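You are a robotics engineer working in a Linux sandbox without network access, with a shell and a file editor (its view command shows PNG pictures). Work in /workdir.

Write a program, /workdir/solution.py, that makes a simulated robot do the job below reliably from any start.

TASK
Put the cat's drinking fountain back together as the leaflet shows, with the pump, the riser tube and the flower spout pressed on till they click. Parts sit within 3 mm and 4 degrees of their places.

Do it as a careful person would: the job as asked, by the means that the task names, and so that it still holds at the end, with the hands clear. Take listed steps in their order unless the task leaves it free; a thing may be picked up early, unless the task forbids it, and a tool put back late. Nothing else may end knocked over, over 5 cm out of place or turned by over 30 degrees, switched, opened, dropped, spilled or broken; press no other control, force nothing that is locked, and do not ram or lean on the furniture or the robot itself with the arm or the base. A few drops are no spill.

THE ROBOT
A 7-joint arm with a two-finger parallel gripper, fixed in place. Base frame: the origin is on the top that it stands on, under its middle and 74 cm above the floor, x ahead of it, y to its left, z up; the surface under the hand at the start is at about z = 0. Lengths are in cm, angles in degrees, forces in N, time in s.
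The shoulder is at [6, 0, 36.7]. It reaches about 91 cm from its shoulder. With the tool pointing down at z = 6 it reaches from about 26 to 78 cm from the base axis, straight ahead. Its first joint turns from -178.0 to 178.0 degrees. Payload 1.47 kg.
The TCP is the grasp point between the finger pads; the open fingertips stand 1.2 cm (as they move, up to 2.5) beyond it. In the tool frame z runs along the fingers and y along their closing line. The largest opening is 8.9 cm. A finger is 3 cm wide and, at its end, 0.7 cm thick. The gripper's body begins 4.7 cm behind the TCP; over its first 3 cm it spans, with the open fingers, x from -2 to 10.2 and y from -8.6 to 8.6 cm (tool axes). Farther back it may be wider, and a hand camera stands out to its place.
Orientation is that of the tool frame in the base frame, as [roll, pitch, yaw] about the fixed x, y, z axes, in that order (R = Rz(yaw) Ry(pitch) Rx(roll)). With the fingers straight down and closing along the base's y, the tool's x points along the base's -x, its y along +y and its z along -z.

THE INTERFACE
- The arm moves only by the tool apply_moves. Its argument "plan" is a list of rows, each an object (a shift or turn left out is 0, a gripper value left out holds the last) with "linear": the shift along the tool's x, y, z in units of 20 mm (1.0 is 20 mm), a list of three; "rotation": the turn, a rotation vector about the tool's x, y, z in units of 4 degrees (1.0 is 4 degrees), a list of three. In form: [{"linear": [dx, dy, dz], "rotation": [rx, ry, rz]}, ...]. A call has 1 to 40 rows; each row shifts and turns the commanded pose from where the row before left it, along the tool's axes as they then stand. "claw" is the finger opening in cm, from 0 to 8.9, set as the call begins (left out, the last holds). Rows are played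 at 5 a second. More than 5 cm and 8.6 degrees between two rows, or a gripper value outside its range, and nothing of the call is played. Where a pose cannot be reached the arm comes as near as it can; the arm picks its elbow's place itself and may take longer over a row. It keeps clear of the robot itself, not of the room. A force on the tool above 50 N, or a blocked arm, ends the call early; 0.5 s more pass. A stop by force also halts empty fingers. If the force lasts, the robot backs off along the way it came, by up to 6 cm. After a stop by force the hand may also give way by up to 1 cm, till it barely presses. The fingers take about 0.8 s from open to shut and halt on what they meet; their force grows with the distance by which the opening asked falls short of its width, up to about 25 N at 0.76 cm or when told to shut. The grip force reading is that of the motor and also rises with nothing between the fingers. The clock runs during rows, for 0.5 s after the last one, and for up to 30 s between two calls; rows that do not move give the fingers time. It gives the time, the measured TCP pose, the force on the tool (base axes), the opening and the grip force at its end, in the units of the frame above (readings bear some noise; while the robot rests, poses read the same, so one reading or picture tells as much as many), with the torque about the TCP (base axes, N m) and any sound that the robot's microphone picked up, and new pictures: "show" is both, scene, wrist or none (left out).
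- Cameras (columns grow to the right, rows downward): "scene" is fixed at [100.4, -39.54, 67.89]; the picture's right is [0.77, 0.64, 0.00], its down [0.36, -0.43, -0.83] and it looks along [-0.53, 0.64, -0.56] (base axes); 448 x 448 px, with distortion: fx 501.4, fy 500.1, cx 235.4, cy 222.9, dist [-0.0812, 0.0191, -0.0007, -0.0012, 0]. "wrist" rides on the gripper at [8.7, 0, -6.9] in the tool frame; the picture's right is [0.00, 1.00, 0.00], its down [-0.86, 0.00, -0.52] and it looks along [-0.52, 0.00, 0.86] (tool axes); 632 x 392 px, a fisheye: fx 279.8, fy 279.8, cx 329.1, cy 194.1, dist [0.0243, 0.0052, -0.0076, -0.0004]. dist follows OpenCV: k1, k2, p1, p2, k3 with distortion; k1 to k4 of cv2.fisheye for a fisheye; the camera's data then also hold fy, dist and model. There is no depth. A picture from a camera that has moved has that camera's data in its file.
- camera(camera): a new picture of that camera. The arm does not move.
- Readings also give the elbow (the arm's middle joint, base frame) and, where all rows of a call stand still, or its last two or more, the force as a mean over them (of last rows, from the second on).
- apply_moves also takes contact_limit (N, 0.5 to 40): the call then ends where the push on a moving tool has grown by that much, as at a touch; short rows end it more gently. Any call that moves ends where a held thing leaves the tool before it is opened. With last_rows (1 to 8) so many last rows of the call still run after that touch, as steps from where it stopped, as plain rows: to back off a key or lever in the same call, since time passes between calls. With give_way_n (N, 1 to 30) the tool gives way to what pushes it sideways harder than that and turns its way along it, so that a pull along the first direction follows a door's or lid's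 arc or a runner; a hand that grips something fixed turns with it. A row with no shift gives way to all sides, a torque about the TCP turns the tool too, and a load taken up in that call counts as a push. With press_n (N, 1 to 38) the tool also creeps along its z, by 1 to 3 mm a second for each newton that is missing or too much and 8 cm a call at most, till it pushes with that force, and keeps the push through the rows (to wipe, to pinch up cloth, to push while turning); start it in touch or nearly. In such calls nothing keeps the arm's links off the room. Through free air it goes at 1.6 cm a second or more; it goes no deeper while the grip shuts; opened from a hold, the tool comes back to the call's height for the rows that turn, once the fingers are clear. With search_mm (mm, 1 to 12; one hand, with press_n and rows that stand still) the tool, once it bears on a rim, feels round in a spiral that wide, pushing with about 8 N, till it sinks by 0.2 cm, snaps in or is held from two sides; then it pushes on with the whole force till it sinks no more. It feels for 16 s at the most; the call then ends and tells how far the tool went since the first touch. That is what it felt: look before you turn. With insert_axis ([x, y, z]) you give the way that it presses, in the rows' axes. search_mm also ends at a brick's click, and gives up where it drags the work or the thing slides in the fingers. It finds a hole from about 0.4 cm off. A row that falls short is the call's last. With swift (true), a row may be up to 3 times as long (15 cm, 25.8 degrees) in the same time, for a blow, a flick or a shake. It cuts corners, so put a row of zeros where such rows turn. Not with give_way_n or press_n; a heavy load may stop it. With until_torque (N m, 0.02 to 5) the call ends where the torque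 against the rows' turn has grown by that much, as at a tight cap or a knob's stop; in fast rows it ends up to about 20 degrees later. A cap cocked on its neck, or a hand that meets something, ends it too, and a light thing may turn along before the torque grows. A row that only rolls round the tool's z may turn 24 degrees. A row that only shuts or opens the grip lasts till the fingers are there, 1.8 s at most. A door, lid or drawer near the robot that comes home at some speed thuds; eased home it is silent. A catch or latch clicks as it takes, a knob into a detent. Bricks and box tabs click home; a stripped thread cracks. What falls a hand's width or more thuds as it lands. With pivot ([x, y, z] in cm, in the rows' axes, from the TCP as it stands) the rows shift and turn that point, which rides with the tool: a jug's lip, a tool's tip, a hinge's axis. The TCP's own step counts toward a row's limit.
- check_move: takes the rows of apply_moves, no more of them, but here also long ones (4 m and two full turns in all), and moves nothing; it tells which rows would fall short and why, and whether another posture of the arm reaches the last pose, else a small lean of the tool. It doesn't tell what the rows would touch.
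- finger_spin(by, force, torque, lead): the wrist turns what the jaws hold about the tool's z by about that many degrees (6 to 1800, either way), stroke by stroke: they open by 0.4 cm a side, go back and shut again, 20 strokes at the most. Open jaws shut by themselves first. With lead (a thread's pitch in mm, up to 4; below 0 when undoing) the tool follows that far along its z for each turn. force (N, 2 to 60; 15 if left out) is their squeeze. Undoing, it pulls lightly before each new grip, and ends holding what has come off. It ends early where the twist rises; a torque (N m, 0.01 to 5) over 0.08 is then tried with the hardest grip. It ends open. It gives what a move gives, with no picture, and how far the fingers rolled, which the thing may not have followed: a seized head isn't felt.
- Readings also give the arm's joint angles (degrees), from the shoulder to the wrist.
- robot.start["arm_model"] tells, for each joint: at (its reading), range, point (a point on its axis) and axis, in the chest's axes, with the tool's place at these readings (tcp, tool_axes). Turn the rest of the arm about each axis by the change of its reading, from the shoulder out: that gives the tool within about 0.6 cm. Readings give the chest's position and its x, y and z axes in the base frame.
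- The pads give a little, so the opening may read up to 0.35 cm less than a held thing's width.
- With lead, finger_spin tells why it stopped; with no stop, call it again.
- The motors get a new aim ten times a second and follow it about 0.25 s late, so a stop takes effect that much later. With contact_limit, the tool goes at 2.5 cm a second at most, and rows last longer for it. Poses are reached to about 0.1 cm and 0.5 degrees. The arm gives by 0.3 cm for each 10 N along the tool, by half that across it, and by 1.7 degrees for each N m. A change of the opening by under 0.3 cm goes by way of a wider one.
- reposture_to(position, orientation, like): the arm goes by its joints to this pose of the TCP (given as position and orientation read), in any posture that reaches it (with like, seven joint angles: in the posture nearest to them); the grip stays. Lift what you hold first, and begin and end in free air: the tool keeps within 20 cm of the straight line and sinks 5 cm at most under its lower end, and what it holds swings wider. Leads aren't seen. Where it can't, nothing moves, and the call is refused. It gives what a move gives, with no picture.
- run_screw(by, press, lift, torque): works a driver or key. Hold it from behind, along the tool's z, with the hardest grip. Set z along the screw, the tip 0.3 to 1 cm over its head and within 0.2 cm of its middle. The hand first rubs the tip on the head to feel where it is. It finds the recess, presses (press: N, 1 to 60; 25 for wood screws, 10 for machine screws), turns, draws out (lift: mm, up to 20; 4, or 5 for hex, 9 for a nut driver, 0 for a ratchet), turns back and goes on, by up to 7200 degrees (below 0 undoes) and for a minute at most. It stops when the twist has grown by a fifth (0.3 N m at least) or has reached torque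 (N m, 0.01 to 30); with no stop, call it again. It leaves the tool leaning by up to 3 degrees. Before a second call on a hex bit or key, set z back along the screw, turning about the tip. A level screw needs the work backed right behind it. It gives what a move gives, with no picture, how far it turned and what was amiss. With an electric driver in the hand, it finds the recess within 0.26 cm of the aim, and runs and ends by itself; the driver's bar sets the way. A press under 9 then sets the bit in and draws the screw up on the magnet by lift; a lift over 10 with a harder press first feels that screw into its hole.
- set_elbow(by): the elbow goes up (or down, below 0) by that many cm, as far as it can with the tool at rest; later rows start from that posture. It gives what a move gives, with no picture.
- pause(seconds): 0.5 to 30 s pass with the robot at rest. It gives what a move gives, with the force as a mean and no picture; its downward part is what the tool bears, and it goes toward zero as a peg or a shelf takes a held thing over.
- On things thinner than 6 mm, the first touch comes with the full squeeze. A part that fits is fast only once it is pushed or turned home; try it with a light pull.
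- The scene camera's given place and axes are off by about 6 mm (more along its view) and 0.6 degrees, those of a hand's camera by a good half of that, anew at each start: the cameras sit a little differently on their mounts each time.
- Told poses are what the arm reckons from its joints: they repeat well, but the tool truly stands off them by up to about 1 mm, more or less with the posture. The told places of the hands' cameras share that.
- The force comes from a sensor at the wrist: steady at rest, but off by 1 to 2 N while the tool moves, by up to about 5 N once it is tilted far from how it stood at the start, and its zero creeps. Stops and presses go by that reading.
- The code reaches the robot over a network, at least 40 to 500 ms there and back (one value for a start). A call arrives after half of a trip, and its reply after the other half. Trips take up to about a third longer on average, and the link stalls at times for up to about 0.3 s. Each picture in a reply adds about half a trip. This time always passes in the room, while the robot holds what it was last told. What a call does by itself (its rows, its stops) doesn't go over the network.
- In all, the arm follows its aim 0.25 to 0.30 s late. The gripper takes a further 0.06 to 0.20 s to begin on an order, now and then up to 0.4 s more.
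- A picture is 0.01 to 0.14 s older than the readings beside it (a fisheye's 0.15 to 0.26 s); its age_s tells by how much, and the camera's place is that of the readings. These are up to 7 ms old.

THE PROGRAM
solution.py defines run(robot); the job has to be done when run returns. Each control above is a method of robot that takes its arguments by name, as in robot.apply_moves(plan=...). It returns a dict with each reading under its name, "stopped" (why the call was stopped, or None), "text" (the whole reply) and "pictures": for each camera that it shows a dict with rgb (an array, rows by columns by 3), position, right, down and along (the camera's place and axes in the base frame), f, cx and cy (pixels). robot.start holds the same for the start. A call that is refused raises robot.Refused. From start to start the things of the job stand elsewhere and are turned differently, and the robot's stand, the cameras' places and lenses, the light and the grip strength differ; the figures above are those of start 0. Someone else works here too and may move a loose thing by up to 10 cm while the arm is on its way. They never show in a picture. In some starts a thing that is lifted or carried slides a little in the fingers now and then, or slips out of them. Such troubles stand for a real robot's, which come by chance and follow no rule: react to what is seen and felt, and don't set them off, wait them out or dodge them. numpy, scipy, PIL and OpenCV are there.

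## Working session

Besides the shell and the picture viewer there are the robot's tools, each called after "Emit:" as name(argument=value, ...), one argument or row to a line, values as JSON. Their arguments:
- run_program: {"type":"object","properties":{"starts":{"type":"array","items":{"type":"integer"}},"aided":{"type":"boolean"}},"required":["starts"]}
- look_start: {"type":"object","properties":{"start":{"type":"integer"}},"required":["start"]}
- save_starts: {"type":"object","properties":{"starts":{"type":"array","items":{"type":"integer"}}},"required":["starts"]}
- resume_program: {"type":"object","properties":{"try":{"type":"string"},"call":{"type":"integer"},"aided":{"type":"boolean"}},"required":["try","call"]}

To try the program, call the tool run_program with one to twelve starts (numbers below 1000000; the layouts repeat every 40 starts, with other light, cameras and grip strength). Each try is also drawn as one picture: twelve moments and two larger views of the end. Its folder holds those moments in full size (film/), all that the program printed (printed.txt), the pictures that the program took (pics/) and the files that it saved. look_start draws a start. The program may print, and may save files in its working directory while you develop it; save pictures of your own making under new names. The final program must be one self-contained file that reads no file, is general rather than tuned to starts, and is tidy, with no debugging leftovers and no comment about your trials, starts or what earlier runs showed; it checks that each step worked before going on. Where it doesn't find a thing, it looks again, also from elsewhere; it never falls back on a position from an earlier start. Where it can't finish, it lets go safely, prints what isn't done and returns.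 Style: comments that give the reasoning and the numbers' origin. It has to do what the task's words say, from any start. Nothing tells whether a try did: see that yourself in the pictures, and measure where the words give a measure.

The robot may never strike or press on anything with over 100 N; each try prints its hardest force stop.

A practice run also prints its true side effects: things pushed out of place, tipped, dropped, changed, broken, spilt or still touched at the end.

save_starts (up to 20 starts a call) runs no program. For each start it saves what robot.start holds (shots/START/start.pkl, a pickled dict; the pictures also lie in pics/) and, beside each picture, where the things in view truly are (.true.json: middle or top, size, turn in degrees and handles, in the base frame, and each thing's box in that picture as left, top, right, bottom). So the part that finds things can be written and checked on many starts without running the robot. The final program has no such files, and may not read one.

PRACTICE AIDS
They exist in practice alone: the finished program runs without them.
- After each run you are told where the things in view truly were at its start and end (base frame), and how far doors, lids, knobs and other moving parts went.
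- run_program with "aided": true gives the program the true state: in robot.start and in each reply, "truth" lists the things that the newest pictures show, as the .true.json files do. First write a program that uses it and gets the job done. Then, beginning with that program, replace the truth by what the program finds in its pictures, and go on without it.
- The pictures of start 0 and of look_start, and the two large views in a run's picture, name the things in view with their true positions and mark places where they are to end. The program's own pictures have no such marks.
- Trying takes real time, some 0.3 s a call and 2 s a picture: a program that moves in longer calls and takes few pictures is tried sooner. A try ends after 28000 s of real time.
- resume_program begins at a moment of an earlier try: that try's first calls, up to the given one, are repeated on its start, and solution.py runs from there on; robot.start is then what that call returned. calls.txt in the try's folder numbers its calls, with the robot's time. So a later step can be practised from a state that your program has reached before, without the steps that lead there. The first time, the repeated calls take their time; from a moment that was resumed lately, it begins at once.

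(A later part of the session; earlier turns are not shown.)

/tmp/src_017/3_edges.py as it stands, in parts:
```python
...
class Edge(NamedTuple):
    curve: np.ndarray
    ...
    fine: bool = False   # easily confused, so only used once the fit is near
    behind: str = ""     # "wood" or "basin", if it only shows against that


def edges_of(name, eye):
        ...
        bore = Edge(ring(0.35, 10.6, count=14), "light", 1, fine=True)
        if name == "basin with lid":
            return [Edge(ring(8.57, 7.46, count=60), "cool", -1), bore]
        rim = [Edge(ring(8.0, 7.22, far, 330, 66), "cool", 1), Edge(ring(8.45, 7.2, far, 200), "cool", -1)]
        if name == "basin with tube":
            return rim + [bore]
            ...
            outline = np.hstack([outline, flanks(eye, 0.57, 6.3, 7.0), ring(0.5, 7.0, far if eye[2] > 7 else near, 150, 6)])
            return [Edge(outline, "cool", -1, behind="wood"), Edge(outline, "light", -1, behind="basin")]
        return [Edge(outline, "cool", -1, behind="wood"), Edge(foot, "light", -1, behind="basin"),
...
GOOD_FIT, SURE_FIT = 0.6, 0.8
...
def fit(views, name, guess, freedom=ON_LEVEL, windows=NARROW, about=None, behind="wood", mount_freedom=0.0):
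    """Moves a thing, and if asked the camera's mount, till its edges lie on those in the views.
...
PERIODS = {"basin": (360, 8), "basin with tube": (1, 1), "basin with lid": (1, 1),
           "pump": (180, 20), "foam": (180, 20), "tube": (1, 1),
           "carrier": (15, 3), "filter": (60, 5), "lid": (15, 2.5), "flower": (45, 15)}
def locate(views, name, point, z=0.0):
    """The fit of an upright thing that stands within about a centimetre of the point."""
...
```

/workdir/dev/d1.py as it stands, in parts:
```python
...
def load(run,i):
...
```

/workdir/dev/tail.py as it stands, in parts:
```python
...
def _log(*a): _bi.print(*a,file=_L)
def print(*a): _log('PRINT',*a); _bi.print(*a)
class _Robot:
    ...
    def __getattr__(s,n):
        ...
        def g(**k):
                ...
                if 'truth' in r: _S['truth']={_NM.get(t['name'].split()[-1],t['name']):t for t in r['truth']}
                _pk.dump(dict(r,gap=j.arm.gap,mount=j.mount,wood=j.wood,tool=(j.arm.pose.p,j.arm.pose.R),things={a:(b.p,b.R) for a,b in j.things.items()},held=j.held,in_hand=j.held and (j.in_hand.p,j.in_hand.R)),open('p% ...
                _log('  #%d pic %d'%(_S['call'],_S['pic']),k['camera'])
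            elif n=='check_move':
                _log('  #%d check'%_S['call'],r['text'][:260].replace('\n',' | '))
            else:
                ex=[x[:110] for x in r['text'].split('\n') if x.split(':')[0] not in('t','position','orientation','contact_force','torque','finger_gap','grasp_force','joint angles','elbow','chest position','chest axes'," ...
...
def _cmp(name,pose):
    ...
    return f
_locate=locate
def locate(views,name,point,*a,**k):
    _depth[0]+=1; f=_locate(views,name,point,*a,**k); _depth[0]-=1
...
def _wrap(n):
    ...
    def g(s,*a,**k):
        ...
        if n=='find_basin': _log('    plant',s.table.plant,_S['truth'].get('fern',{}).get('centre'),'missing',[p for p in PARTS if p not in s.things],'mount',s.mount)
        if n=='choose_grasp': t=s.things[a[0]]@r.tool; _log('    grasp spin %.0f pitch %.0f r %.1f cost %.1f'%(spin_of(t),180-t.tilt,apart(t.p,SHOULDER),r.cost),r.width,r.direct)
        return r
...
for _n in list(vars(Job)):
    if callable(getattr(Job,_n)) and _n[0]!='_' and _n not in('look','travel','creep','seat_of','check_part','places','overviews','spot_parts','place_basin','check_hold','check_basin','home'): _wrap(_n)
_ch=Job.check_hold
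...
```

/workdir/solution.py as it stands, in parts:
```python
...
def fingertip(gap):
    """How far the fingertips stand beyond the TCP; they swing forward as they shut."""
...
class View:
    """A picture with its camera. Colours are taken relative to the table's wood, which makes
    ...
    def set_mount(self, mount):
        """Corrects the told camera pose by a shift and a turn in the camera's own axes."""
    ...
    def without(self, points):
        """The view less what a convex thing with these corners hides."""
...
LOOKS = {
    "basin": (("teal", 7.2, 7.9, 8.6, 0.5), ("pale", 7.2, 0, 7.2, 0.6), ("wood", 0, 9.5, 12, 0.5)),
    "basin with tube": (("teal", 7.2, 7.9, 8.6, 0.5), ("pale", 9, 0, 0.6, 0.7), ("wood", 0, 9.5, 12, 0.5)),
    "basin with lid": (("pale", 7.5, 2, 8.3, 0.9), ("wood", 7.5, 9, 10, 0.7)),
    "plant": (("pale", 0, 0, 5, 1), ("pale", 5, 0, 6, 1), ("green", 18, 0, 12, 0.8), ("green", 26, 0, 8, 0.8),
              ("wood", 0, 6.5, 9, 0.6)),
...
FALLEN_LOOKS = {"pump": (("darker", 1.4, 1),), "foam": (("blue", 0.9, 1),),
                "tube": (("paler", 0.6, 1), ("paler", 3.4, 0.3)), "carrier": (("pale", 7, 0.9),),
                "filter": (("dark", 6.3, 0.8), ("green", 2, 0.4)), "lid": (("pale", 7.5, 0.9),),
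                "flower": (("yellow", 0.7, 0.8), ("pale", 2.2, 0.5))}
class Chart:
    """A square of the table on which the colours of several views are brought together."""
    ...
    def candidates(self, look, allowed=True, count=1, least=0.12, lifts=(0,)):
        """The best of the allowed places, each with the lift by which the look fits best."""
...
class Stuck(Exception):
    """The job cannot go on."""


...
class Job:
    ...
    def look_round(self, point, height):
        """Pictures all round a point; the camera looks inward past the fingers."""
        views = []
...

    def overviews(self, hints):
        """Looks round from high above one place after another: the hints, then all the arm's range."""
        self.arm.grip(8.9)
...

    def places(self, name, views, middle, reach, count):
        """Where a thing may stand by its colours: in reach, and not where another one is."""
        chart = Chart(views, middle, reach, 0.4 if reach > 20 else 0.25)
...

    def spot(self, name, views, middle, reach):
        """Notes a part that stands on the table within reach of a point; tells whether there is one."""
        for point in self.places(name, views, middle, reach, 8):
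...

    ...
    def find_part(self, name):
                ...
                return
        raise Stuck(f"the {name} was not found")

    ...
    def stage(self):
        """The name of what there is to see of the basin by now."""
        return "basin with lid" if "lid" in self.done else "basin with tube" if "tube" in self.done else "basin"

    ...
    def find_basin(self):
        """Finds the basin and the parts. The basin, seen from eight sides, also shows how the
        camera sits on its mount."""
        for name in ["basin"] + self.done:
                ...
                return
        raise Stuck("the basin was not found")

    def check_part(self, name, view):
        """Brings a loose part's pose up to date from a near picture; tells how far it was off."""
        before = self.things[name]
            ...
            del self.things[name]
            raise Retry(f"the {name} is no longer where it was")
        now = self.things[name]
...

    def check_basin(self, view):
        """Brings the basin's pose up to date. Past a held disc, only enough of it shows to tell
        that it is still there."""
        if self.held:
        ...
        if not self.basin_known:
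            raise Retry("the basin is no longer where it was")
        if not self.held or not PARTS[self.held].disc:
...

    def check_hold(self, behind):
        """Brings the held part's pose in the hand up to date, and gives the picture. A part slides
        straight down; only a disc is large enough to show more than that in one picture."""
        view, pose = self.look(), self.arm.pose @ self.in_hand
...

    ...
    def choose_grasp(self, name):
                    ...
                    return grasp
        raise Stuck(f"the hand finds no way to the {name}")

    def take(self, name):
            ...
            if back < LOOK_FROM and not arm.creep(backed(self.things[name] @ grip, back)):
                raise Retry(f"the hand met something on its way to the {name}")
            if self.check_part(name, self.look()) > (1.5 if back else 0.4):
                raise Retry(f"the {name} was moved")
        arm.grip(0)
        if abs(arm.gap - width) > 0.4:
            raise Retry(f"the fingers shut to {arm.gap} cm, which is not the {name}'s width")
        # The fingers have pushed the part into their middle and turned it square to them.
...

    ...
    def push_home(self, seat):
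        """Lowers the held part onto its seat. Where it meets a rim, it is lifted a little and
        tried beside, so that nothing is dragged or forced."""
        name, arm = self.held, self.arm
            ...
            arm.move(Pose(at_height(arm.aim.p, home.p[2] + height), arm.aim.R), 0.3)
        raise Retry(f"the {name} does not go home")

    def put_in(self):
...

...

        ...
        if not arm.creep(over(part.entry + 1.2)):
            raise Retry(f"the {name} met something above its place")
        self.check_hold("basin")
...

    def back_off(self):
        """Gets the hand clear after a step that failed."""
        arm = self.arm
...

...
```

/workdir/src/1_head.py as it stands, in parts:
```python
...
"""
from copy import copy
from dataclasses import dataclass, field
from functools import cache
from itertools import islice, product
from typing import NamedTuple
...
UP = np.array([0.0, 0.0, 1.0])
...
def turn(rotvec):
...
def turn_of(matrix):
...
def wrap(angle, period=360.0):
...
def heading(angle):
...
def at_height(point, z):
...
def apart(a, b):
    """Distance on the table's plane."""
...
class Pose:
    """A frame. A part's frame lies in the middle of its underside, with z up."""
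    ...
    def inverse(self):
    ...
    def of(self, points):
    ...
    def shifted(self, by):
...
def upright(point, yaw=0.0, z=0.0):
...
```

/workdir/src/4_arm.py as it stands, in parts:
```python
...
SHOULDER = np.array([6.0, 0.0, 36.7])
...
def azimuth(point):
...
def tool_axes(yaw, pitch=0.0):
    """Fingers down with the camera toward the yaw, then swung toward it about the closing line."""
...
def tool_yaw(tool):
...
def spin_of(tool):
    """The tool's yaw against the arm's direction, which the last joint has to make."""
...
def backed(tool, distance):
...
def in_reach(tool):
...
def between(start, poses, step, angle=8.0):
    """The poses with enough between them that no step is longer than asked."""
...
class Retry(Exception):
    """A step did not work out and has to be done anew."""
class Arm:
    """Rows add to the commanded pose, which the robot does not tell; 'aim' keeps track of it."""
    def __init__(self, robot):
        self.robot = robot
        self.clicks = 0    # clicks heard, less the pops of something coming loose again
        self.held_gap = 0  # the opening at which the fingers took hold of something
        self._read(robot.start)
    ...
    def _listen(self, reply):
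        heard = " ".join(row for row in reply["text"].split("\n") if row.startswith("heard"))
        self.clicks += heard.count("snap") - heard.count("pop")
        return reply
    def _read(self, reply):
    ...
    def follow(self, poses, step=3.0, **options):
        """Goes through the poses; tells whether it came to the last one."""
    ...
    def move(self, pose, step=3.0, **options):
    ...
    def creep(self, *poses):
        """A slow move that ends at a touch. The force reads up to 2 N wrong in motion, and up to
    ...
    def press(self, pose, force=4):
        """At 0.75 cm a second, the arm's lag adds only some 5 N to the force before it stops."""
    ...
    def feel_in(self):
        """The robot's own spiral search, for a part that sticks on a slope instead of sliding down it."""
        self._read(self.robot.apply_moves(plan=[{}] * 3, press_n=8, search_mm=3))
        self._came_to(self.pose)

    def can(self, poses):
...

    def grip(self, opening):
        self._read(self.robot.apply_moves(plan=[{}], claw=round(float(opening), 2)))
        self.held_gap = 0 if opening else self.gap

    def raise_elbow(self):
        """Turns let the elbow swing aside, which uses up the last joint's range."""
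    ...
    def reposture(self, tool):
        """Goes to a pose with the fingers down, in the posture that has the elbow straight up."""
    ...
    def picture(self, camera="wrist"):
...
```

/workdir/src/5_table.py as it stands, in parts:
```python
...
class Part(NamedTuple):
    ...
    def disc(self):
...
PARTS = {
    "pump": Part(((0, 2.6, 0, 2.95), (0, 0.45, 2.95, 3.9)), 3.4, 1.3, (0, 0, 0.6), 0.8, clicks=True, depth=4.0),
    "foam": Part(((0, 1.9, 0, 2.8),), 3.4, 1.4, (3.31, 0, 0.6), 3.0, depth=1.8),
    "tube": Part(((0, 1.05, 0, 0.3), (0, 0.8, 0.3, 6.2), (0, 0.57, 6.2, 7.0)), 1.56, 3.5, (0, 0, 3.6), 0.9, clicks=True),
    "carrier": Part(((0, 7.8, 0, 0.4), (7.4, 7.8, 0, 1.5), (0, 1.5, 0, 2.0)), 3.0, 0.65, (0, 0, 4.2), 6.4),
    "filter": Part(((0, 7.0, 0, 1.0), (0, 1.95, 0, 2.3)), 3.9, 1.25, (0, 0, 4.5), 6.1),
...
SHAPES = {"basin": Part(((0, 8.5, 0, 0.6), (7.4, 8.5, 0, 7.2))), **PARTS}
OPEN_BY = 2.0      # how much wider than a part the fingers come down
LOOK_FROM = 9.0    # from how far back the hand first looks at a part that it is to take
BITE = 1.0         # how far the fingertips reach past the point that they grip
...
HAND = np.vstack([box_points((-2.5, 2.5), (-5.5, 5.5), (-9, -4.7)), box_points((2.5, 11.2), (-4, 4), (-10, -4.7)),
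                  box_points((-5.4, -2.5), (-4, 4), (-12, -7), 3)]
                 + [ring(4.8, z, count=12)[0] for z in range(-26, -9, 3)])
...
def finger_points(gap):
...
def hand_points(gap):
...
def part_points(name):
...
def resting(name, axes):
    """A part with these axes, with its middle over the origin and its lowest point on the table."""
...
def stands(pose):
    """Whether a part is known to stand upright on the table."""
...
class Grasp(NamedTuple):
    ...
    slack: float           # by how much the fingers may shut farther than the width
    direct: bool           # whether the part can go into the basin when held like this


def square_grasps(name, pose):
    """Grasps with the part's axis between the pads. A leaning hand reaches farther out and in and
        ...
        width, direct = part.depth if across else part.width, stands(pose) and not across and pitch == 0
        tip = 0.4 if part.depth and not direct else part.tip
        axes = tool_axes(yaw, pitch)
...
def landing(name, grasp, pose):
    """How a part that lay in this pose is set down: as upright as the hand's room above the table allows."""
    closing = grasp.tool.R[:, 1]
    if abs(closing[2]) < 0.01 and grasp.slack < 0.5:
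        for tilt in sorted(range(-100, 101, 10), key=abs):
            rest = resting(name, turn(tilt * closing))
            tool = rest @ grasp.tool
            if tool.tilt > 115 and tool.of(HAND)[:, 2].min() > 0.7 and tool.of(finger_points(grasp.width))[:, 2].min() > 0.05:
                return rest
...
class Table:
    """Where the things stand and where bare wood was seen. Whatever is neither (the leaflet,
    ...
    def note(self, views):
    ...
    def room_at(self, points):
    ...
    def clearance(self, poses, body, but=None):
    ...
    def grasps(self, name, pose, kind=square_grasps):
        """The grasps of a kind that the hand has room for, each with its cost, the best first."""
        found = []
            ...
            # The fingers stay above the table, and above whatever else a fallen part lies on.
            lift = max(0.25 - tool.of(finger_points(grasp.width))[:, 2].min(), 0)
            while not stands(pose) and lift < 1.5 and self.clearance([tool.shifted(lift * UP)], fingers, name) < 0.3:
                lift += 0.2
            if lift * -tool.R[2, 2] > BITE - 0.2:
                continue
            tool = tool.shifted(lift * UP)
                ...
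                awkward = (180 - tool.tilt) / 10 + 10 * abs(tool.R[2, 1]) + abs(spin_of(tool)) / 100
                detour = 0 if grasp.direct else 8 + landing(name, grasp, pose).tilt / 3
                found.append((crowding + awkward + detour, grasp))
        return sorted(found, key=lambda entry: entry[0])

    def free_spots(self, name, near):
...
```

```bash
cd /workdir && cat > src/6_job.py <<'E'


# ---------------------------------------------------------------- the job

class Stuck(Exception):
    """The job cannot go on."""


class NoWay(Retry):
    """The arm cannot get there from its present posture."""


HIGH = 37    # the height at which the fingers pass over the plant and the leaflet
# Where a part that has met a rim is tried next: an even spiral, as dense as the fits' play of 0.07 cm asks.
SEARCH = [0.065 * np.sqrt(k) * heading(137.5 * k) for k in range(22)]


class Job:
    def __init__(self, robot):
        self.arm = Arm(robot)
        self.table = Table()
        self.things = self.table.things
        self.mount, self.wood = np.zeros(6), None
        self.basin_known, self.done = False, []
        self.held, self.grasp, self.in_hand = None, None, None   # in_hand: its pose in the tool's frame
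        self.spoilt = []                                         # tool poses of grasps that came to nothing

    # ---- moving

    @property
    def body(self):
        hand = hand_points(self.arm.gap)
        return np.vstack([hand, self.in_hand.of(part_points(self.held))]) if self.held else hand

    def way_to(self, tool, then=()):
        """A route round what is known to stand in the way that the arm can follow, or None."""
        ways = self.table.ways(self.arm.aim, tool, self.body)
        return next((poses for poses in islice(ways, 3) if self.arm.can(poses + between(tool, then, 4))), None)

    def go(self, poses):
        """Follows a route, slowly where it comes near something."""
        if poses is None:
            raise NoWay("the arm finds no way")
        body = self.body
        for near, stretch in groupby(poses, lambda pose: self.table.clearance([pose], body) < 1.5):
            if not (self.arm.creep(*stretch) if near else self.arm.follow(list(stretch))):
                raise Retry(f"the arm stopped on its way: {self.arm.stopped or 'out of reach'}")
        self.arm.raise_elbow()

    def travel(self, tool):
        self.go(self.way_to(tool))

    def unwind(self, point, spin=0):
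        """Goes up, and over a point into the posture that leaves all joints the most room."""
        arm = self.arm
        column = [Pose(at_height(arm.aim.p, z), arm.aim.R) for z in np.arange(arm.aim.p[2], HIGH, 3)]
        if self.basin_known and column and self.table.clearance(column, self.body) < 0:
            self.travel(Pose(at_height(point, max(arm.aim.p[2], 20)), tool_axes(azimuth(point) + spin_of(arm.aim))))
        arm.move(Pose(at_height(arm.aim.p, max(HIGH, arm.aim.p[2])), arm.aim.R))
        arm.reposture(Pose(at_height(point, HIGH), tool_axes(azimuth(point) + spin)))

    def lift_clear(self):
        """Lifts the held part off the table, or out of the basin and off the tube."""
        pose = self.arm.aim @ self.in_hand
        over_basin = self.basin_known and apart(pose.p, self.things["basin"].p) < 8.5 + PARTS[self.held].radius / 2
        rise = (12 if over_basin else 3) - pose.of(part_points(self.held))[:, 2].min()
        if rise > 0:
            self.arm.move(self.arm.aim.shifted(rise * UP), 1)

    def back_off(self):
        """Gets the hand clear after a step that failed."""
        arm = self.arm
        if self.held and arm.held_gap:
            self.lift_clear()
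        else:
            self.held = None
            if arm.gap < 1 or arm.held_gap:
                arm.grip(min(arm.gap + OPEN_BY, 8.9))
            arm.move(backed(arm.aim, 6), 1.5)

    # ---- looking

    def look(self):
        view = View(self.arm.picture(), self.arm.gap, self.mount, self.wood)
        self.wood = view.wood if self.wood is None else self.wood
        return view

    def look_from(self, tools):
        """Pictures from those of the poses that the arm gets to, in one sweep of the wrist."""
        views = []
        for tool in sorted(tools, key=spin_of, reverse=bool(spin_of(self.arm.aim) > 0)):
            with suppress(NoWay):
                self.travel(tool)
                views.append(self.look())
        return views

    def look_round(self, point, height):
        """Pictures all round a point; the camera looks inward past the fingers."""
        return self.look_from([Pose(at_height(point, height), tool_axes(azimuth(point) + spin))
                               for spin in (-135, -45, 45, 135)])

    def overviews(self, hints):
        """Looks round from high above one place after another: the hints, then all the arm's range."""
        self.arm.grip(8.9)
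        for count, hint in enumerate(hints + [SHOULDER + 45 * heading(angle) for angle in (0, 45, -45, 90, -90)]):
            point = at_height(SHOULDER + np.clip(apart(hint, SHOULDER), 32, 58) * heading(azimuth(hint)), 0)
            if count or not self.basin_known:
                self.unwind(self.things["basin"].p if self.basin_known else point, -135)
            views = self.look_round(point, HIGH)
            if len(views) > 1:
                yield point, views

    def places(self, name, views, middle, reach, count):
        """Where a thing may stand by its colours: in reach, and not where another one is."""
        chart = Chart(views, middle, reach, 0.4 if reach > 20 else 0.25)
        allowed = np.abs(np.linalg.norm(chart.xy - SHOULDER[:2], axis=-1) - 50) < 40
        for other, pose in self.things.items():
            if other != name:
                allowed &= np.linalg.norm(chart.xy - pose.p[:2], axis=-1) > SHAPES[other].radius
        return chart.candidates(LOOKS[name], allowed, count)

    def spot(self, name, views, middle, reach):
        """Notes a part that stands on the table within reach of a point; tells whether there is one."""
        for point in self.places(name, views, middle, reach, 8):
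            found = locate(views, name, point)
            if found.support > GOOD_FIT:
                self.things[name] = found.pose
                return True
        return False

    def spot_parts(self, views, middle):
        for name in sorted(PARTS, key=lambda name: -PARTS[name].radius):
            if name not in self.things:
                self.spot(name, views, middle, 70)

    def backdrop(self, name, point):
        """What a part is seen against: the wood, or the grey of the basin or a disc."""
        return "grey" if any(other != name and SHAPES[other].disc and apart(point, pose.p) < SHAPES[other].radius - 0.5
                             for other, pose in self.things.items()) else "wood"

    def traces(self, name, views, middle, reach, count):
        """The fits of a part, however it lies, at the places that show its colours; the best first."""
        chart = Chart(views, middle, reach, 0.25)
        allowed = self.table.room_at(chart.xy) > 0
        for other, pose in self.things.items():
            if not SHAPES[other].disc and not PARTS[name].disc:
                allowed &= np.linalg.norm(chart.xy - pose.p[:2], axis=-1) > SHAPES[other].radius + 0.3
        look = [(colour, 0, 0, radius, share) for colour, radius, share in FALLEN_LOOKS[name]]
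        fits = [locate_fallen(views, name, point, PARTS[name].height, self.backdrop(name, point))
                for point in chart.candidates(look, allowed, count, lifts=(1.3, 2.5, 3.7, 5, 7, 9))]
        return sorted(fits, key=lambda found: -found.support)

    def examine(self, name, point):
        """Looks closely from several sides at what may be a part; notes it and tells if it is one."""
        part = PARTS[name]
        self.arm.grip(8.9)
        views = self.look_from(self.table.viewpoints(point, 19 + part.radius))
        if not views:
            return False
        standing = locate(views, name, point)
        found = max(self.traces(name, views, point, 4 + part.radius, 2) + [standing],
                    key=lambda found: found.support + 0.08 * (found is standing))
        if found.support < 0.5:
            return False
        self.things[name] = found.pose
        if self.is_seated(name, found.pose):
            self.done.append(name)
        return True

    def find_part(self, name):
        """Finds a part that has fallen or gone, beginning below the hand."""
        for middle, views in self.overviews([self.arm.aim.p, self.things["basin"].p]):
            self.spot_parts(views, middle)
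            self.table.note(views)
            poses = [self.things.pop(name)] if name in self.things else []
            poses += [found.pose for found in self.traces(name, views, middle, 30, 4)[:2] if found.support > 0.3]
            if any(self.examine(name, pose.of(PARTS[name].middle)) for pose in poses):
                return
        raise Stuck(f"the {name} was not found")

    @property
    def stage(self):
        """The name of what there is to see of the basin by now."""
        return "basin with lid" if "lid" in self.done else "basin with tube" if "tube" in self.done else "basin"

    def seat_of(self, name, yaw=0.0):
        return self.things["basin"] @ upright(PARTS[name].seat, yaw, PARTS[name].seat[2])

    def is_seated(self, name, pose):
        off = self.seat_of(name).inverse() @ pose
        return np.linalg.norm(off.p) < 0.35 and off.tilt < 4

    def place_basin(self, pose):
        self.things["basin"] = pose
        self.things.update({name: self.seat_of(name) for name in self.done})

    def find_basin(self):
        """Finds the basin and the parts. The basin, seen from eight sides, also shows how the
        camera sits on its mount."""
        for name in ["basin"] + self.done:
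            self.things.pop(name, None)
        scene = View(self.arm.picture("scene"))
        hints = Chart([scene], (35, 0), 75, 0.5).candidates(LOOKS[self.stage], least=0.02)
        centred = (3, 3, 0, 0, 0, 0)
        for middle, high in self.overviews(hints):
            for point in self.places(self.stage, high, middle, 50, 3):
                for view in high:
                    view.set_mount(self.mount)
                found = fit(high, self.stage, upright(point), centred, (20, 14, 10, 7, 5, 5), mount_freedom=0.4)
                if found.support < GOOD_FIT:
                    continue
                self.mount = found.mount
                self.place_basin(found.pose)
                self.table.note(high + [scene])
                low = self.look_round(found.pose.p, 15 + 3 * ("tube" in self.done))
                if len(low) < 2:
                    raise NoWay("the hand cannot get over the basin")
                found = fit(high + low, self.stage, found.pose, centred, (10, 7, 5, 5), mount_freedom=0.4)
                found = fit(high + low, self.stage, locate(low, self.stage, found.pose.p).pose,
                            windows=(3, 2, 2, 2), mount_freedom=0.4)
                self.mount = found.mount
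                self.place_basin(found.pose)
                self.spot_parts(high, middle)
                self.table.note(high + low)
                self.basin_known = True
                return
        raise Stuck("the basin was not found")

    def check_part(self, name, view):
        """Brings a loose part's pose up to date from a near picture; tells how far it was off."""
        before = self.things[name]
        found = fit([view], name, before, windows=(7, 4, 3, 2), behind=self.backdrop(name, before.p))
        if not stands(before):
            # One picture tells little of a part that lies; the grip will show whether it is there.
            self.things[name] = found.pose if found.support > SURE_FIT else before
        else:
            self.things[name] = found.pose
            if found.support < SURE_FIT and not self.spot(name, [view], before.p, 14) and found.support < 0.5:
                del self.things[name]
                raise Retry(f"the {name} is no longer where it was")
            now = self.things[name]
            self.things[name] = upright(now.p, before.yaw + wrap(now.yaw - before.yaw, PERIODS[name][0]))
        return apart(self.things[name].p, before.p)

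    def check_basin(self, view):
        """Brings the basin's pose up to date. Past a held disc, only enough of it shows to tell
        that it is still there."""
        if self.held:
            view = view.without((self.arm.pose @ self.in_hand).of(1.05 * part_points(self.held)))
        found = fit([view], self.stage, self.things["basin"], (1, 1, 0, 0, 0, 1))
        self.basin_known = found.support > 0.35
        if not self.basin_known:
            raise Retry("the basin is no longer where it was")
        if not self.held or not PARTS[self.held].disc:
            self.place_basin(found.pose)

    def check_hold(self, behind):
        """Brings the held part's pose in the hand up to date, and gives the picture. A part slides
        straight down; only a disc is large enough to show more than that in one picture."""
        view, pose = self.look(), self.arm.pose @ self.in_hand
        freedom = (0.1, 0.1, 0.3, 1, 1, 1) if PARTS[self.held].disc else (0, 0, 0.3, 0, 0, 0)
        fits = [fit([view], self.held, pose.shifted(-slide * UP), freedom, behind=behind)
                for slide in (0, 0.3, 0.6, 0.9)]
        best = max(found.support for found in fits)
        if best > 0.25:
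            self.in_hand = self.arm.pose.inverse() @ next(found.pose for found in fits if found.support > best - 0.1)
        return view

    # ---- taking and setting down

    def choose_grasp(self, name):
        pose = self.things[name]
        for kind in [square_grasps] + [rough_grasps] * (not PARTS[name].disc):
            for grasp in self.table.grasps(name, pose, kind)[:25]:
                tool = pose @ grasp.tool
                if any(np.linalg.norm(tool.p - old.p) < 1.5 and np.linalg.norm(turn_of(tool.R.T @ old.R)) < 25
                       for old in self.spoilt):
                    continue
                if self.way_to(backed(tool, LOOK_FROM), then=[tool]) is not None:
                    return grasp
        self.spoilt.clear()
        raise NoWay(f"the hand finds no way to the {name}")

    def take(self, name):
        """Takes a part and lifts it."""
        part, arm = PARTS[name], self.arm
        grasp = self.grasp = self.choose_grasp(name)
        grip = grasp.tool
        if name == "foam" and grasp.direct:
            # The fingers are wider than the foam and must overhang away from the pump. Either
            # side of the foam may face the pump: take the one that spares the wrist a long turn.
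            if abs(spin_of(self.seat_of(name) @ grip)) > 90:
                flip = upright((0, 0), 180)
                self.things[name], grip = self.things[name] @ flip, flip @ grip
            grip = grip.shifted([0.65, 0, 0])
        arm.grip(grasp.width + OPEN_BY)
        self.travel(backed(self.things[name] @ grip, LOOK_FROM))
        for back in (LOOK_FROM, part.height - part.tip + 1.5, 0):
            tool = backed(self.things[name] @ grip, back)
            # Round a fallen part, the fingers may end on what it lies on.
            if back < LOOK_FROM and not arm.creep(tool) and (grasp.stood or np.linalg.norm(arm.pose.p - tool.p) > 0.8):
                self.spoilt.append(self.things.pop(name) @ grip)
                raise Retry(f"the hand met something on its way to the {name}")
            if self.check_part(name, self.look()) > (1.5 if back else 0.4):
                raise Retry(f"the {name} was moved")
        arm.grip(0)
        pose = self.things.pop(name)
        if not grasp.width - grasp.slack < arm.gap < grasp.width + 0.4:
            self.spoilt.append(pose @ grip)
            raise Retry(f"the fingers shut to {arm.gap} cm, which is not the {name}'s width")
        # The fingers have pushed the part into their middle and turned it square to them.
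        self.held, self.in_hand = name, grip.inverse()
        self.in_hand.p[::2] = arm.pose.inverse().of(pose.p)[::2]
        self.lift_clear()
        self.check_hold("wood")

    def release(self, by):
        self.arm.grip(min(self.arm.gap + by, 8.9))
        self.held = None

    def choose_spot(self):
        """A pose on the table for the held part from which it is better to take, and the way there."""
        name, hold = self.held, self.in_hand.inverse()
        rest, hand = self.grasp.rest, hand_points(self.arm.gap + OPEN_BY)
        for spot in self.table.free_spots(name, self.arm.aim.p)[:60]:
            for yaw in [tool_yaw(self.arm.aim)] + [azimuth(spot) + spin for spin in (0, -45, 45, -90, 90)]:
                pose = upright(spot, yaw - tool_yaw(rest @ hold)) @ rest
                tool = pose @ hold
                if not in_reach(tool) or self.table.clearance([backed(tool, back) for back in (0, 3, 6)], hand) < 1:
                    continue
                way = self.way_to(tool.shifted(2.5 * UP), then=[tool])
                if way is not None and any(grasp.direct or grasp.rest.tilt < pose.tilt - 30
                                           for grasp in self.table.grasps(name, pose)[:1]):
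                    return pose, way
        return None, None

    def set_down(self, pose):
        """Lowers the held part till it bears on something, and lets go."""
        arm = self.arm
        arm.press((pose @ self.in_hand.inverse()).shifted(-UP), 3)
        self.release(OPEN_BY)
        arm.move(backed(arm.aim, 6), 1.5)

    def set_aside(self):
        name, arm = self.held, self.arm
        pose, way = self.choose_spot()
        if pose is None:
            # Held like this it gets nowhere, so it goes back down to be taken in another way.
            pose = arm.aim @ self.in_hand
            pose = pose.shifted(-pose.of(part_points(name))[:, 2].min() * UP)
            self.spoilt.append(pose @ self.in_hand.inverse())
        else:
            self.go(way)
            self.check_hold("wood")
        self.set_down(pose)
        if self.grasp.stood and stands(pose):
            self.things[name] = pose
        else:
            self.examine(name, pose.of(PARTS[name].middle))

    # ---- putting in

    def push_home(self, seat):
        """Lowers the held part onto its seat. Where it meets a rim, it is lifted a little and
        tried beside, so that nothing is dragged or forced."""
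        name, arm = self.held, self.arm
        part, clicks, snaps = PARTS[name], arm.clicks, arm.snaps
        height, middle, offsets = part.entry + 0.3, np.zeros(3), iter(SEARCH)
        while (offset := next(offsets, None)) is not None:
            home = (seat @ self.in_hand.inverse()).shifted(middle + offset)
            arm.move(home.shifted(height * UP), 0.3)
            arm.press(home.shifted(-0.6 * UP))
            if name == "foam" and 0.2 < arm.pose.p[2] - home.p[2] < 0.9:
                arm.feel_in()
            if arm.clicks > clicks or (not part.clicks and arm.pose.p[2] - home.p[2] < 0.2):
                return
            self.check_hold("grey")
            short = (arm.pose @ self.in_hand).p[2] - seat.p[2]
            if short < 0.25:
                if part.clicks and arm.snaps == snaps:
                    arm.press(arm.aim.shifted(-0.6 * UP), 6)
                if arm.snaps > snaps or not part.clicks:
                    return
            if short < height - 0.7:
                # It has passed one rim and met the next, so the search begins anew from here.
                middle, offsets = middle + offset, iter(SEARCH[1:])
            height = max(short, 0.3) + 0.3
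            arm.move(Pose(at_height(arm.aim.p, home.p[2] + height), arm.aim.R), 0.3)
        raise Retry(f"the {name} does not go home")

    def put_in(self):
        name, arm = self.held, self.arm
        part = PARTS[name]
        yaws = [0] if name == "foam" else np.arange(0, 360, PERIODS[name][0])
        yaw = min(yaws, key=lambda yaw: abs(spin_of(self.seat_of(name, yaw) @ self.in_hand.inverse())))

        def over(height):
            return (self.seat_of(name, yaw) @ self.in_hand.inverse()).shifted(height * UP)

        clear = over(max(part.entry, 7.2 - part.seat[2]) + 2.5)
        # A disc would hide the basin, so the hand first looks from beside it.
        aside = 9 * clear.R[:, 1] * np.sign((arm.aim.p - clear.p) @ clear.R[:, 1])
        self.travel(clear.shifted(aside * part.disc))
        self.check_basin(self.check_hold("grey"))
        if part.disc:
            arm.move(clear)
        if not arm.creep(over(part.entry + 1.2)):
            raise Retry(f"the {name} met something above its place")
        self.check_hold("grey")
        self.push_home(self.seat_of(name, yaw))
        self.release(0.9)
        arm.move(backed(arm.aim, max(17 - arm.aim.p[2], 5)), 1.5)
        view = self.look()
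        found = fit([view], name, self.seat_of(name, yaw), (0.1, 0.1, 0.3, 2, 2, 3), behind="grey")
        # Grey on grey and partly hidden, a part in the basin may show only a third of its edges.
        if found.support < 0.2 or not self.is_seated(name, found.pose):
            raise Retry(f"the {name} is not seen in its place")
        self.done.append(name)
        self.place_basin(self.things["basin"])
        if name != "flower":
            self.check_basin(view)

    @property
    def loose(self):
        """Whether a joint is open that should have clicked: pressing one part on can lever another one off."""
        return self.arm.clicks < sum(PARTS[name].clicks for name in self.done)

    def click_home(self):
        """Pushes on the parts that click, as only a push on the part itself closes its joint."""
        arm, basin = self.arm, self.things["basin"].p
        # The part, the opening with which the fingers come down on it, its top, and what would be in their way.
        for name, gap, top, cover in (("pump", 2.4, 3.55, "carrier"), ("tube", 0, 10.6, "flower"), ("flower", 0, 12.5, "")):
            if self.loose and name in self.done and cover not in self.done:
                over = Pose(at_height(basin, 18), tool_axes(azimuth(basin)))
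                self.travel(over)
                arm.grip(gap, holds=False)
                if arm.creep(Pose(at_height(basin, top + fingertip(gap) + 0.6), over.R)):
                    arm.press(arm.aim.shifted(-1.2 * UP))
                arm.move(over, 1.5)
        if self.loose:
            name = self.done[-1]
            if not PARTS[name].disc:
                raise Stuck("a joint has come loose and does not click again")
            self.take(name)   # the loose one lies below the discs
            self.done.pop()

    # ---- the whole

    def step(self):
        """Does the next thing that the state of the job calls for."""
        name = next((name for name in PARTS if name not in self.done), None)
        if self.held:
            self.set_aside()
        elif not self.basin_known:
            self.find_basin()
        elif self.loose:
            self.click_home()
        elif name not in self.things:
            self.find_part(name)
        else:
            self.take(name)
            if self.grasp.direct:
                self.put_in()

    def work(self):
        steps, setback = Counter(), None
        while len(self.done) < len(PARTS) or self.loose:
            steps[len(self.done)] += 1
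            if steps[len(self.done)] > 20:
                raise Stuck(f"no progress; last, {setback}")
            try:
                if setback:
                    self.back_off()
                if isinstance(setback, NoWay) and self.basin_known:
                    with suppress(NoWay):
                        self.unwind(self.things["basin"].p)
                self.step()
                setback = None
            except Retry as trouble:
                print(trouble)
                setback = trouble
        self.arm.move(backed(self.arm.aim, 8), 1.5)

    def let_go(self):
        """Leaves nothing in the hand, and the hand clear."""
        for _ in range(3):
            with suppress(Retry, self.arm.robot.Refused):
                self.back_off()
                if self.held:
                    self.set_aside()
                return


def run(robot):
    job = Job(robot)
    try:
        job.work()
    except (Stuck, robot.Refused) as trouble:
        job.let_go()
        left = [name for name in PARTS if name not in job.done]
        print(f"Stopped: {trouble}. Not in place: {', '.join(left) or 'none'}." + " A joint is open." * job.loose)
E
python3 - <<'E'
def sub(p,*pairs):
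    s=open(p).read()
    for a,b in zip(pairs[::2],pairs[1::2]):
        assert a in s,(p,a); s=s.replace(a,b)
    open(p,'w').write(s)
sub('/workdir/src/1_head.py',"from copy import copy\n","from collections import Counter\nfrom contextlib import suppress\nfrom copy import copy\n","import islice, product","import groupby, islice, product")
sub('/workdir/src/3_edges.py','behind="basin"','behind="grey"','"wood" or "basin", if','"wood" or "grey", if')
sub('/workdir/src/4_arm.py',
'''        self.clicks = 0    # clicks heard, less the pops of something coming loose again
''','''        self.snaps = 0     # clicks heard
        self.clicks = 0    # the same, less the pops of something coming loose again
''',
'''        self.clicks += heard''','''        self.snaps += heard.count("snap")
        self.clicks += heard''',
'''press_n=8, search_mm=3))
''','''press_n=8, search_mm=3))
        self._read(self.robot.apply_moves(plan=[{"linear": [0, 0, -0.12]}]))   # what the arm gave by under 8 N
''',
'''    def grip(self, opening):''','''    def grip(self, opening, holds=True):''',
'''0 if opening else self.gap''','''self.gap if holds and not opening else 0''')
sub('/workdir/src/5_table.py',
'''    direct: bool           # whether the part can go into the basin when held like this
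''','''    direct: bool           # whether the part can go into the basin when held like this
    stood: bool = True     # whether the part stood upright on the table
    rest: Pose = None      # how it is set down if it cannot go in
''',
'''    if abs(closing[2]) < 0.01 and grasp.slack < 0.5:
        for tilt in sorted(range(-100, 101, 10), key=abs):
''','''    if abs(closing[2]) < 0.01:
        # The hand swings by about 90 degrees at most, so what lies upside down goes onto its side first.
        for tilt in (0, 80, -80, 90, -90) if pose.tilt > 110 else (0,):
''',
'''"""The grasps of a kind that the hand has room for, each with its cost, the best first."""''','''"""The grasps of a kind that the hand has room for, the best first."""''',
'''                detour = 0 if grasp.direct else 8 + landing(name, grasp, pose).tilt / 3
                found.append((crowding + awkward + detour, grasp))
        return sorted(found, key=lambda entry: entry[0])
''','''                rest = landing(name, grasp, pose)
                detour = 0 if grasp.direct else 8 + rest.tilt / 3
                found.append((crowding + awkward + detour, grasp._replace(stood=stands(pose), rest=rest)))
        return [grasp for _, grasp in sorted(found, key=lambda entry: entry[0])]
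''')
sub('/workdir/dev/tail.py',
'''    if n=='choose_grasp': t=s.things[a[0]]@r.tool; _log('    grasp spin %.0f pitch %.0f r %.1f cost %.1f'%(spin_of(t),180-t.tilt,apart(t.p,SHOULDER),r.cost),r.width,r.direct)''',
'''    if n=='choose_grasp': t=s.things[a[0]]@r.tool; _log('    grasp spin %.0f lean %.0f roll %.2f r %.1f rest %.0f'%(spin_of(t),180-t.tilt,t.R[2,1],apart(t.p,SHOULDER),r.rest.tilt),r.width,round(r.slack,1),r.direct)
        if n=='examine': _log('    examined',r,_cmp(a[0],s.things[a[0]]) if r else '')
        if n=='traces': _log('    traces',len(a[1]),*['| %.2f %s'%(f.support,_cmp(a[0],f.pose)) for f in r])''',
"'check_basin','home')","'check_basin','go','way_to','backdrop','is_seated','step','work','look_from','lift_clear','look_round')",
"                _log('  #%d check'%_S['call'],r['text'][:260].replace('\\n',' | '))","                if 'short' in r['text']: _log('  #%d check'%_S['call'],r['text'][:130].replace('\\n',' | '))",
"_locate=locate\n","""_lf=locate_fallen
def locate_fallen(*a,**k):
    _depth[0]+=1
    try: return _lf(*a,**k)
    finally: _depth[0]-=1
_locate=locate
""",
"dict(r,gap=j.arm.gap,","dict(r,room=j.table.room.astype(np.float16) if j.arm.gap>8.5 else None,plant=j.table.plant,gap=j.arm.gap,")
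E
cat > dev/inject.py <<'E'
# appended after the tail: drops parts on their way, as a slip would
_go=Job.go; _dropped=set(); _rng=[None]
def _g(s,poses):
    import inspect
    if _rng[0] is None: _rng[0]=np.random.default_rng(int(abs(s.arm.pose.p.sum())*100)+_SEED)
    if s.held and poses and s.held not in _dropped and inspect.stack()[2].function=='put_in':
        _dropped.add(s.held); rng=_rng[0]
        if rng.random()<_P.get(s.held,0):
            k=max(1,int(len(poses)*rng.uniform(*_FRAC))); arm=s.arm; arm.follow(poses[:k]); rest=poses[k:k+3] or [arm.aim]
            hg=arm.held_gap; arm.held_gap=0; arm.follow(rest,claw=min(arm.gap+1.2,8.9)); arm.grip(0,holds=False)
            _log('DROP',s.held,arm.pose.p); raise Retry('injected slip of the '+s.held)
    return _go(s,poses)
Job.go=_g
E
cat > dev/mk.sh <<'E'
#!/bin/sh
# mk.sh SEED 'dict of chances' 'frac range'
cd /workdir; ./build.sh; echo "_SEED=$1; _P=$2; _FRAC=${3:-(0.1,0.8)}" >> solution.py; cat dev/inject.py >> solution.py
E
chmod +x dev/mk.sh; ./build.sh; python3 - <<'E'
exec(open('/workdir/dev/lib.py').read())
r=pickle.load(open('/workdir/runs/017_start21/p010.pkl','rb')); T=Table(); T.things.update({k:Pose(*v) for k,v in r['things'].items()}); T.room[:]=20
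for n in PARTS:
    t0=time.time(); G=T.grasps(n,T.things[n]); g=G[0]; print(n,len(G),g.direct,g.tool.p,g.rest.tilt,g.rest.p,round(time.time()-t0,1))
for n,tilt in (('tube',93),('pump',90),('pump',147),('foam',90),('flower',45),('flower',158),('flower',180)):
  for yaw in (0,90,180):
    P=upright((50,10),yaw)@resting(n,turn([0,tilt,0])); t0=time.time(); G=T.grasps(n,P); g=G[0]; t=P@g.tool
    print(n,tilt,yaw,len(G),'lean %.0f spin %.0f rest %.0f'%(180-t.tilt,spin_of(t),g.rest.tilt),len(T.grasps(n,P,rough_grasps)),round(time.time()-t0,1))
E
```

```text
1553 solution.py
pump 20 True [0.   0.   3.77] 0.0 [-0. -0. -0.] 0.2
foam 15 True [0.   0.   3.87] 0.0 [-0. -0. -0.] 0.1
tube 125 True [0.   0.   6.04] 0.0 [-0. -0. -0.] 0.8
carrier 166 True [0.   0.   3.15] 0.0 [-0. -0. -0.] 0.7
filter 172 True [0.   0.   3.67] 0.0 [-0. -0. -0.] 1.1
lid 170 True [0.   0.   4.27] 0.0 [-0. -0. -0.] 1.7
flower 126 True [0.   0.   2.86] 0.0 [-0. -0. -0.] 1.5
tube 93 0 7 lean 3 spin -13 rest 93 89 0.6
tube 93 90 15 lean 53 spin -106 rest 0 111 0.7
tube 93 180 8 lean 53 spin -13 rest 0 90 0.5
pump 90 0 10 lean 0 spin -13 rest 90 169 0.8
pump 90 90 20 lean 0 spin 78 rest 90 169 1.1
pump 90 180 10 lean 0 spin -13 rest 90 170 1.1
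pump 147 0 10 lean 7 spin -13 rest 80 169 0.8
pump 147 90 20 lean 7 spin 77 rest 80 169 0.8
pump 147 180 10 lean 37 spin -13 rest 80 170 1.1
foam 90 0 7 lean 0 spin -13 rest 90 132 0.7
foam 90 90 14 lean 0 spin 77 rest 90 132 0.7
foam 90 180 7 lean 0 spin -13 rest 90 132 1.0
flower 45 0 37 lean 17 spin -2 rest 0 169 1.0
flower 45 90 74 lean 25 spin -104 rest 0 170 1.2
flower 45 180 37 lean 25 spin -13 rest 0 169 0.9
flower 158 0 71 lean 18 spin -13 rest 80 169 1.2
flower 158 90 111 lean 18 spin 77 rest 80 169 1.4
flower 158 180 71 lean 48 spin -13 rest 80 169 1.1
flower 180 0 184 lean 30 spin 2 rest 90 169 1.6
flower 180 90 184 lean 30 spin 2 rest 90 169 1.7
flower 180 180 184 lean 30 spin 2 rest 90 169 1.9
```

```bash
cd /workdir && cat > dev/sub.py <<'E'
def sub(p,*pairs):
    p=p if p[0]=='/' else '/workdir/'+p
    s=open(p).read()
    for a,b in zip(pairs[::2],pairs[1::2]):
        assert a in s,(p,a); s=s.replace(a,b)
    open(p,'w').write(s)
E
python3 - <<'E'
exec(open('/workdir/dev/sub.py').read())
sub('src/5_table.py',"tip = 0.4 if part.depth","tip = 0.9 if part.depth",
"(0, 80, -80, 90, -90)","(0, 80, -80, 86, -86)","if tool.tilt > 115 and tool.of(HAND)","if tool.tilt > 113 and tool.of(HAND)",
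'''            lift = max(0.25 - tool.of(finger_points(grasp.width))[:, 2].min(), 0)
''','''            lowest = tool.of(finger_points(grasp.width))[:, 2].min()
            lift = max(0.25 - lowest, 0)
''',
'''            if lift * -tool.R[2, 2] > BITE - 0.2:
''','''            if lowest + lift > tool.of((fingertip(grasp.width) - BITE) * UP)[2] - 0.3:
''')
exec(open('/workdir/dev/lib.py').read())
r=pickle.load(open('/workdir/runs/017_start21/p010.pkl','rb')); T=Table(); T.things.update({k:Pose(*v) for k,v in r['things'].items()}); T.room[:]=20
for n,tilt,ax in (('tube',93,1),('pump',90,1),('pump',90,0),('foam',90,1),('foam',90,0),('flower',180,1)):
  o=[]
  for yaw in (0,45,90,180):
    P=upright((50,10),yaw)@resting(n,turn(tilt*np.eye(3)[ax])); G=T.grasps(n,P); g=G[0]; t=P@g.tool
    o.append('lean %.0f spin %.0f rest %.0f'%(180-t.tilt,spin_of(t),g.rest.tilt))
  print(n,tilt,ax,o)
E
dev/mk.sh 1 "dict(pump=1,foam=1,tube=1,flower=1,filter=.5,lid=.5,carrier=.5)" "(0.1,0.6)"
```

```text
tube 93 1 ['lean 33 spin -12 rest 0', 'lean 33 spin 31 rest 0', 'lean 53 spin -106 rest 0', 'lean 53 spin -13 rest 0']
pump 90 1 ['lean 30 spin -13 rest 0', 'lean 30 spin 32 rest 0', 'lean 30 spin 76 rest 0', 'lean 60 spin -13 rest 0']
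pump 90 0 ['lean 30 spin -102 rest 0', 'lean 30 spin -57 rest 0', 'lean 30 spin -13 rest 0', 'lean 30 spin 76 rest 0']
foam 90 1 ['lean 30 spin -12 rest 0', 'lean 30 spin 31 rest 0', 'lean 30 spin 76 rest 0', 'lean 60 spin -13 rest 0']
foam 90 0 ['lean 30 spin -101 rest 0', 'lean 30 spin -56 rest 0', 'lean 30 spin -12 rest 0', 'lean 30 spin 76 rest 0']
flower 180 1 ['lean 30 spin 2 rest 86', 'lean 30 spin 2 rest 86', 'lean 30 spin 2 rest 86', 'lean 30 spin 2 rest 86']
1554 solution.py
```

Emit:
run_program(
  starts=[21,24],
  aided=true,
)

```text
start 21: the program ran to its end; ended at 925 s after 562 calls; force stops 0; side effects: none; picture: runs/025_start21/film.png
truly, at the start (base frame, cm): fountain basin middle [39.7, -27.3, 3.6], turned 177.0 degrees; foam block middle [26.7, -15.8, 1.4], turned 165.0 degrees; filter carrier middle [60.4, -12.8, 1.0], turned -68.0 degrees; carbon filter middle [1.2, -33.4, 1.2], turned -163.0 degrees; steel drinking lid middle [19.5, -35.5, 1.4], turned 180.0 degrees; cordless pump middle [44.4, -13.3, 2.0], turned -150.0 degrees; riser tube middle [27.3, -23.1, 3.5], turned -50.0 degrees; flower spout middle [54.2, -37.9, 1.4], turned -42.0 degrees
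truly, at the end (base frame, cm): fountain basin middle [39.7, -27.3, 3.6], turned 177.0 degrees; foam block middle [36.3, -27.1, 2.0], turned 177.0 degrees; filter carrier middle [60.4, -12.8, 1.0], turned -68.0 degrees; carbon filter middle [1.2, -33.4, 1.2], turned -163.0 degrees; steel drinking lid middle [19.5, -35.5, 1.4], turned 180.0 degrees; cordless pump middle [39.7, -27.3, 2.6], turned 177.0 degrees; riser tube middle [29.8, -24.3, 3.5], turned -49.0 degrees; flower spout middle [54.2, -37.9, 1.4], turned -42.0 degrees; leaflet middle [41.7, -59.5, 13.3], turned 179.0 degrees
injected slip of the pump
injected slip of the foam
injected slip of the tube
the tube is no longer where it was
the tube is no longer where it was
the tube is no longer where it was
the tube is no longer where it was
the tube is no longer where it was
the tube is no longer where it was
the tube is no longer where it was
the tube is no longer where it was
the tube is no longer where it was
Stopped: no progress; last, None. Not in place: tube, carrier, filter, lid, flower.

start 24: the program ran to its end; ended at 1003 s after 489 calls; force stops 0; side effects: none; picture: runs/025_start24/film.png
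truly, at the start (base frame, cm): fountain basin middle [50.0, -23.1, 3.6], turned 180.0 degrees; foam block middle [35.5, -6.9, 1.4], turned -5.0 degrees; filter carrier middle [68.0, 0.0, 1.0], turned -147.0 degrees; carbon filter middle [9.7, -33.1, 1.2], turned -168.0 degrees; steel drinking lid middle [31.1, -24.1, 1.4], turned 179.0 degrees; cordless pump middle [41.5, -5.9, 2.0], turned -49.0 degrees; riser tube middle [62.5, -18.6, 3.5], turned 143.0 degrees; flower spout middle [42.3, -37.6, 1.4], turned -77.0 degrees
truly, at the end (base frame, cm): fountain basin middle [49.9, -23.1, 3.6], turned -180.0 degrees; foam block middle [46.6, -23.2, 2.0], turned 0.0 degrees; filter carrier middle [68.0, 0.0, 1.0], turned -147.0 degrees; carbon filter middle [9.7, -33.1, 1.2], turned -168.0 degrees; steel drinking lid middle [31.1, -24.1, 1.4], turned 179.0 degrees; cordless pump middle [49.9, -23.1, 2.6], turned 0.0 degrees; riser tube middle [53.3, -21.6, 3.6], turned 161.0 degrees; flower spout middle [42.3, -37.6, 1.4], turned -77.0 degrees; leaflet middle [52.4, -54.6, 13.3], turned -175.0 degrees
injected slip of the pump
injected slip of the foam
injected slip of the tube
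Stopped: the tube was not found. Not in place: tube, carrier, filter, lid, flower.
```

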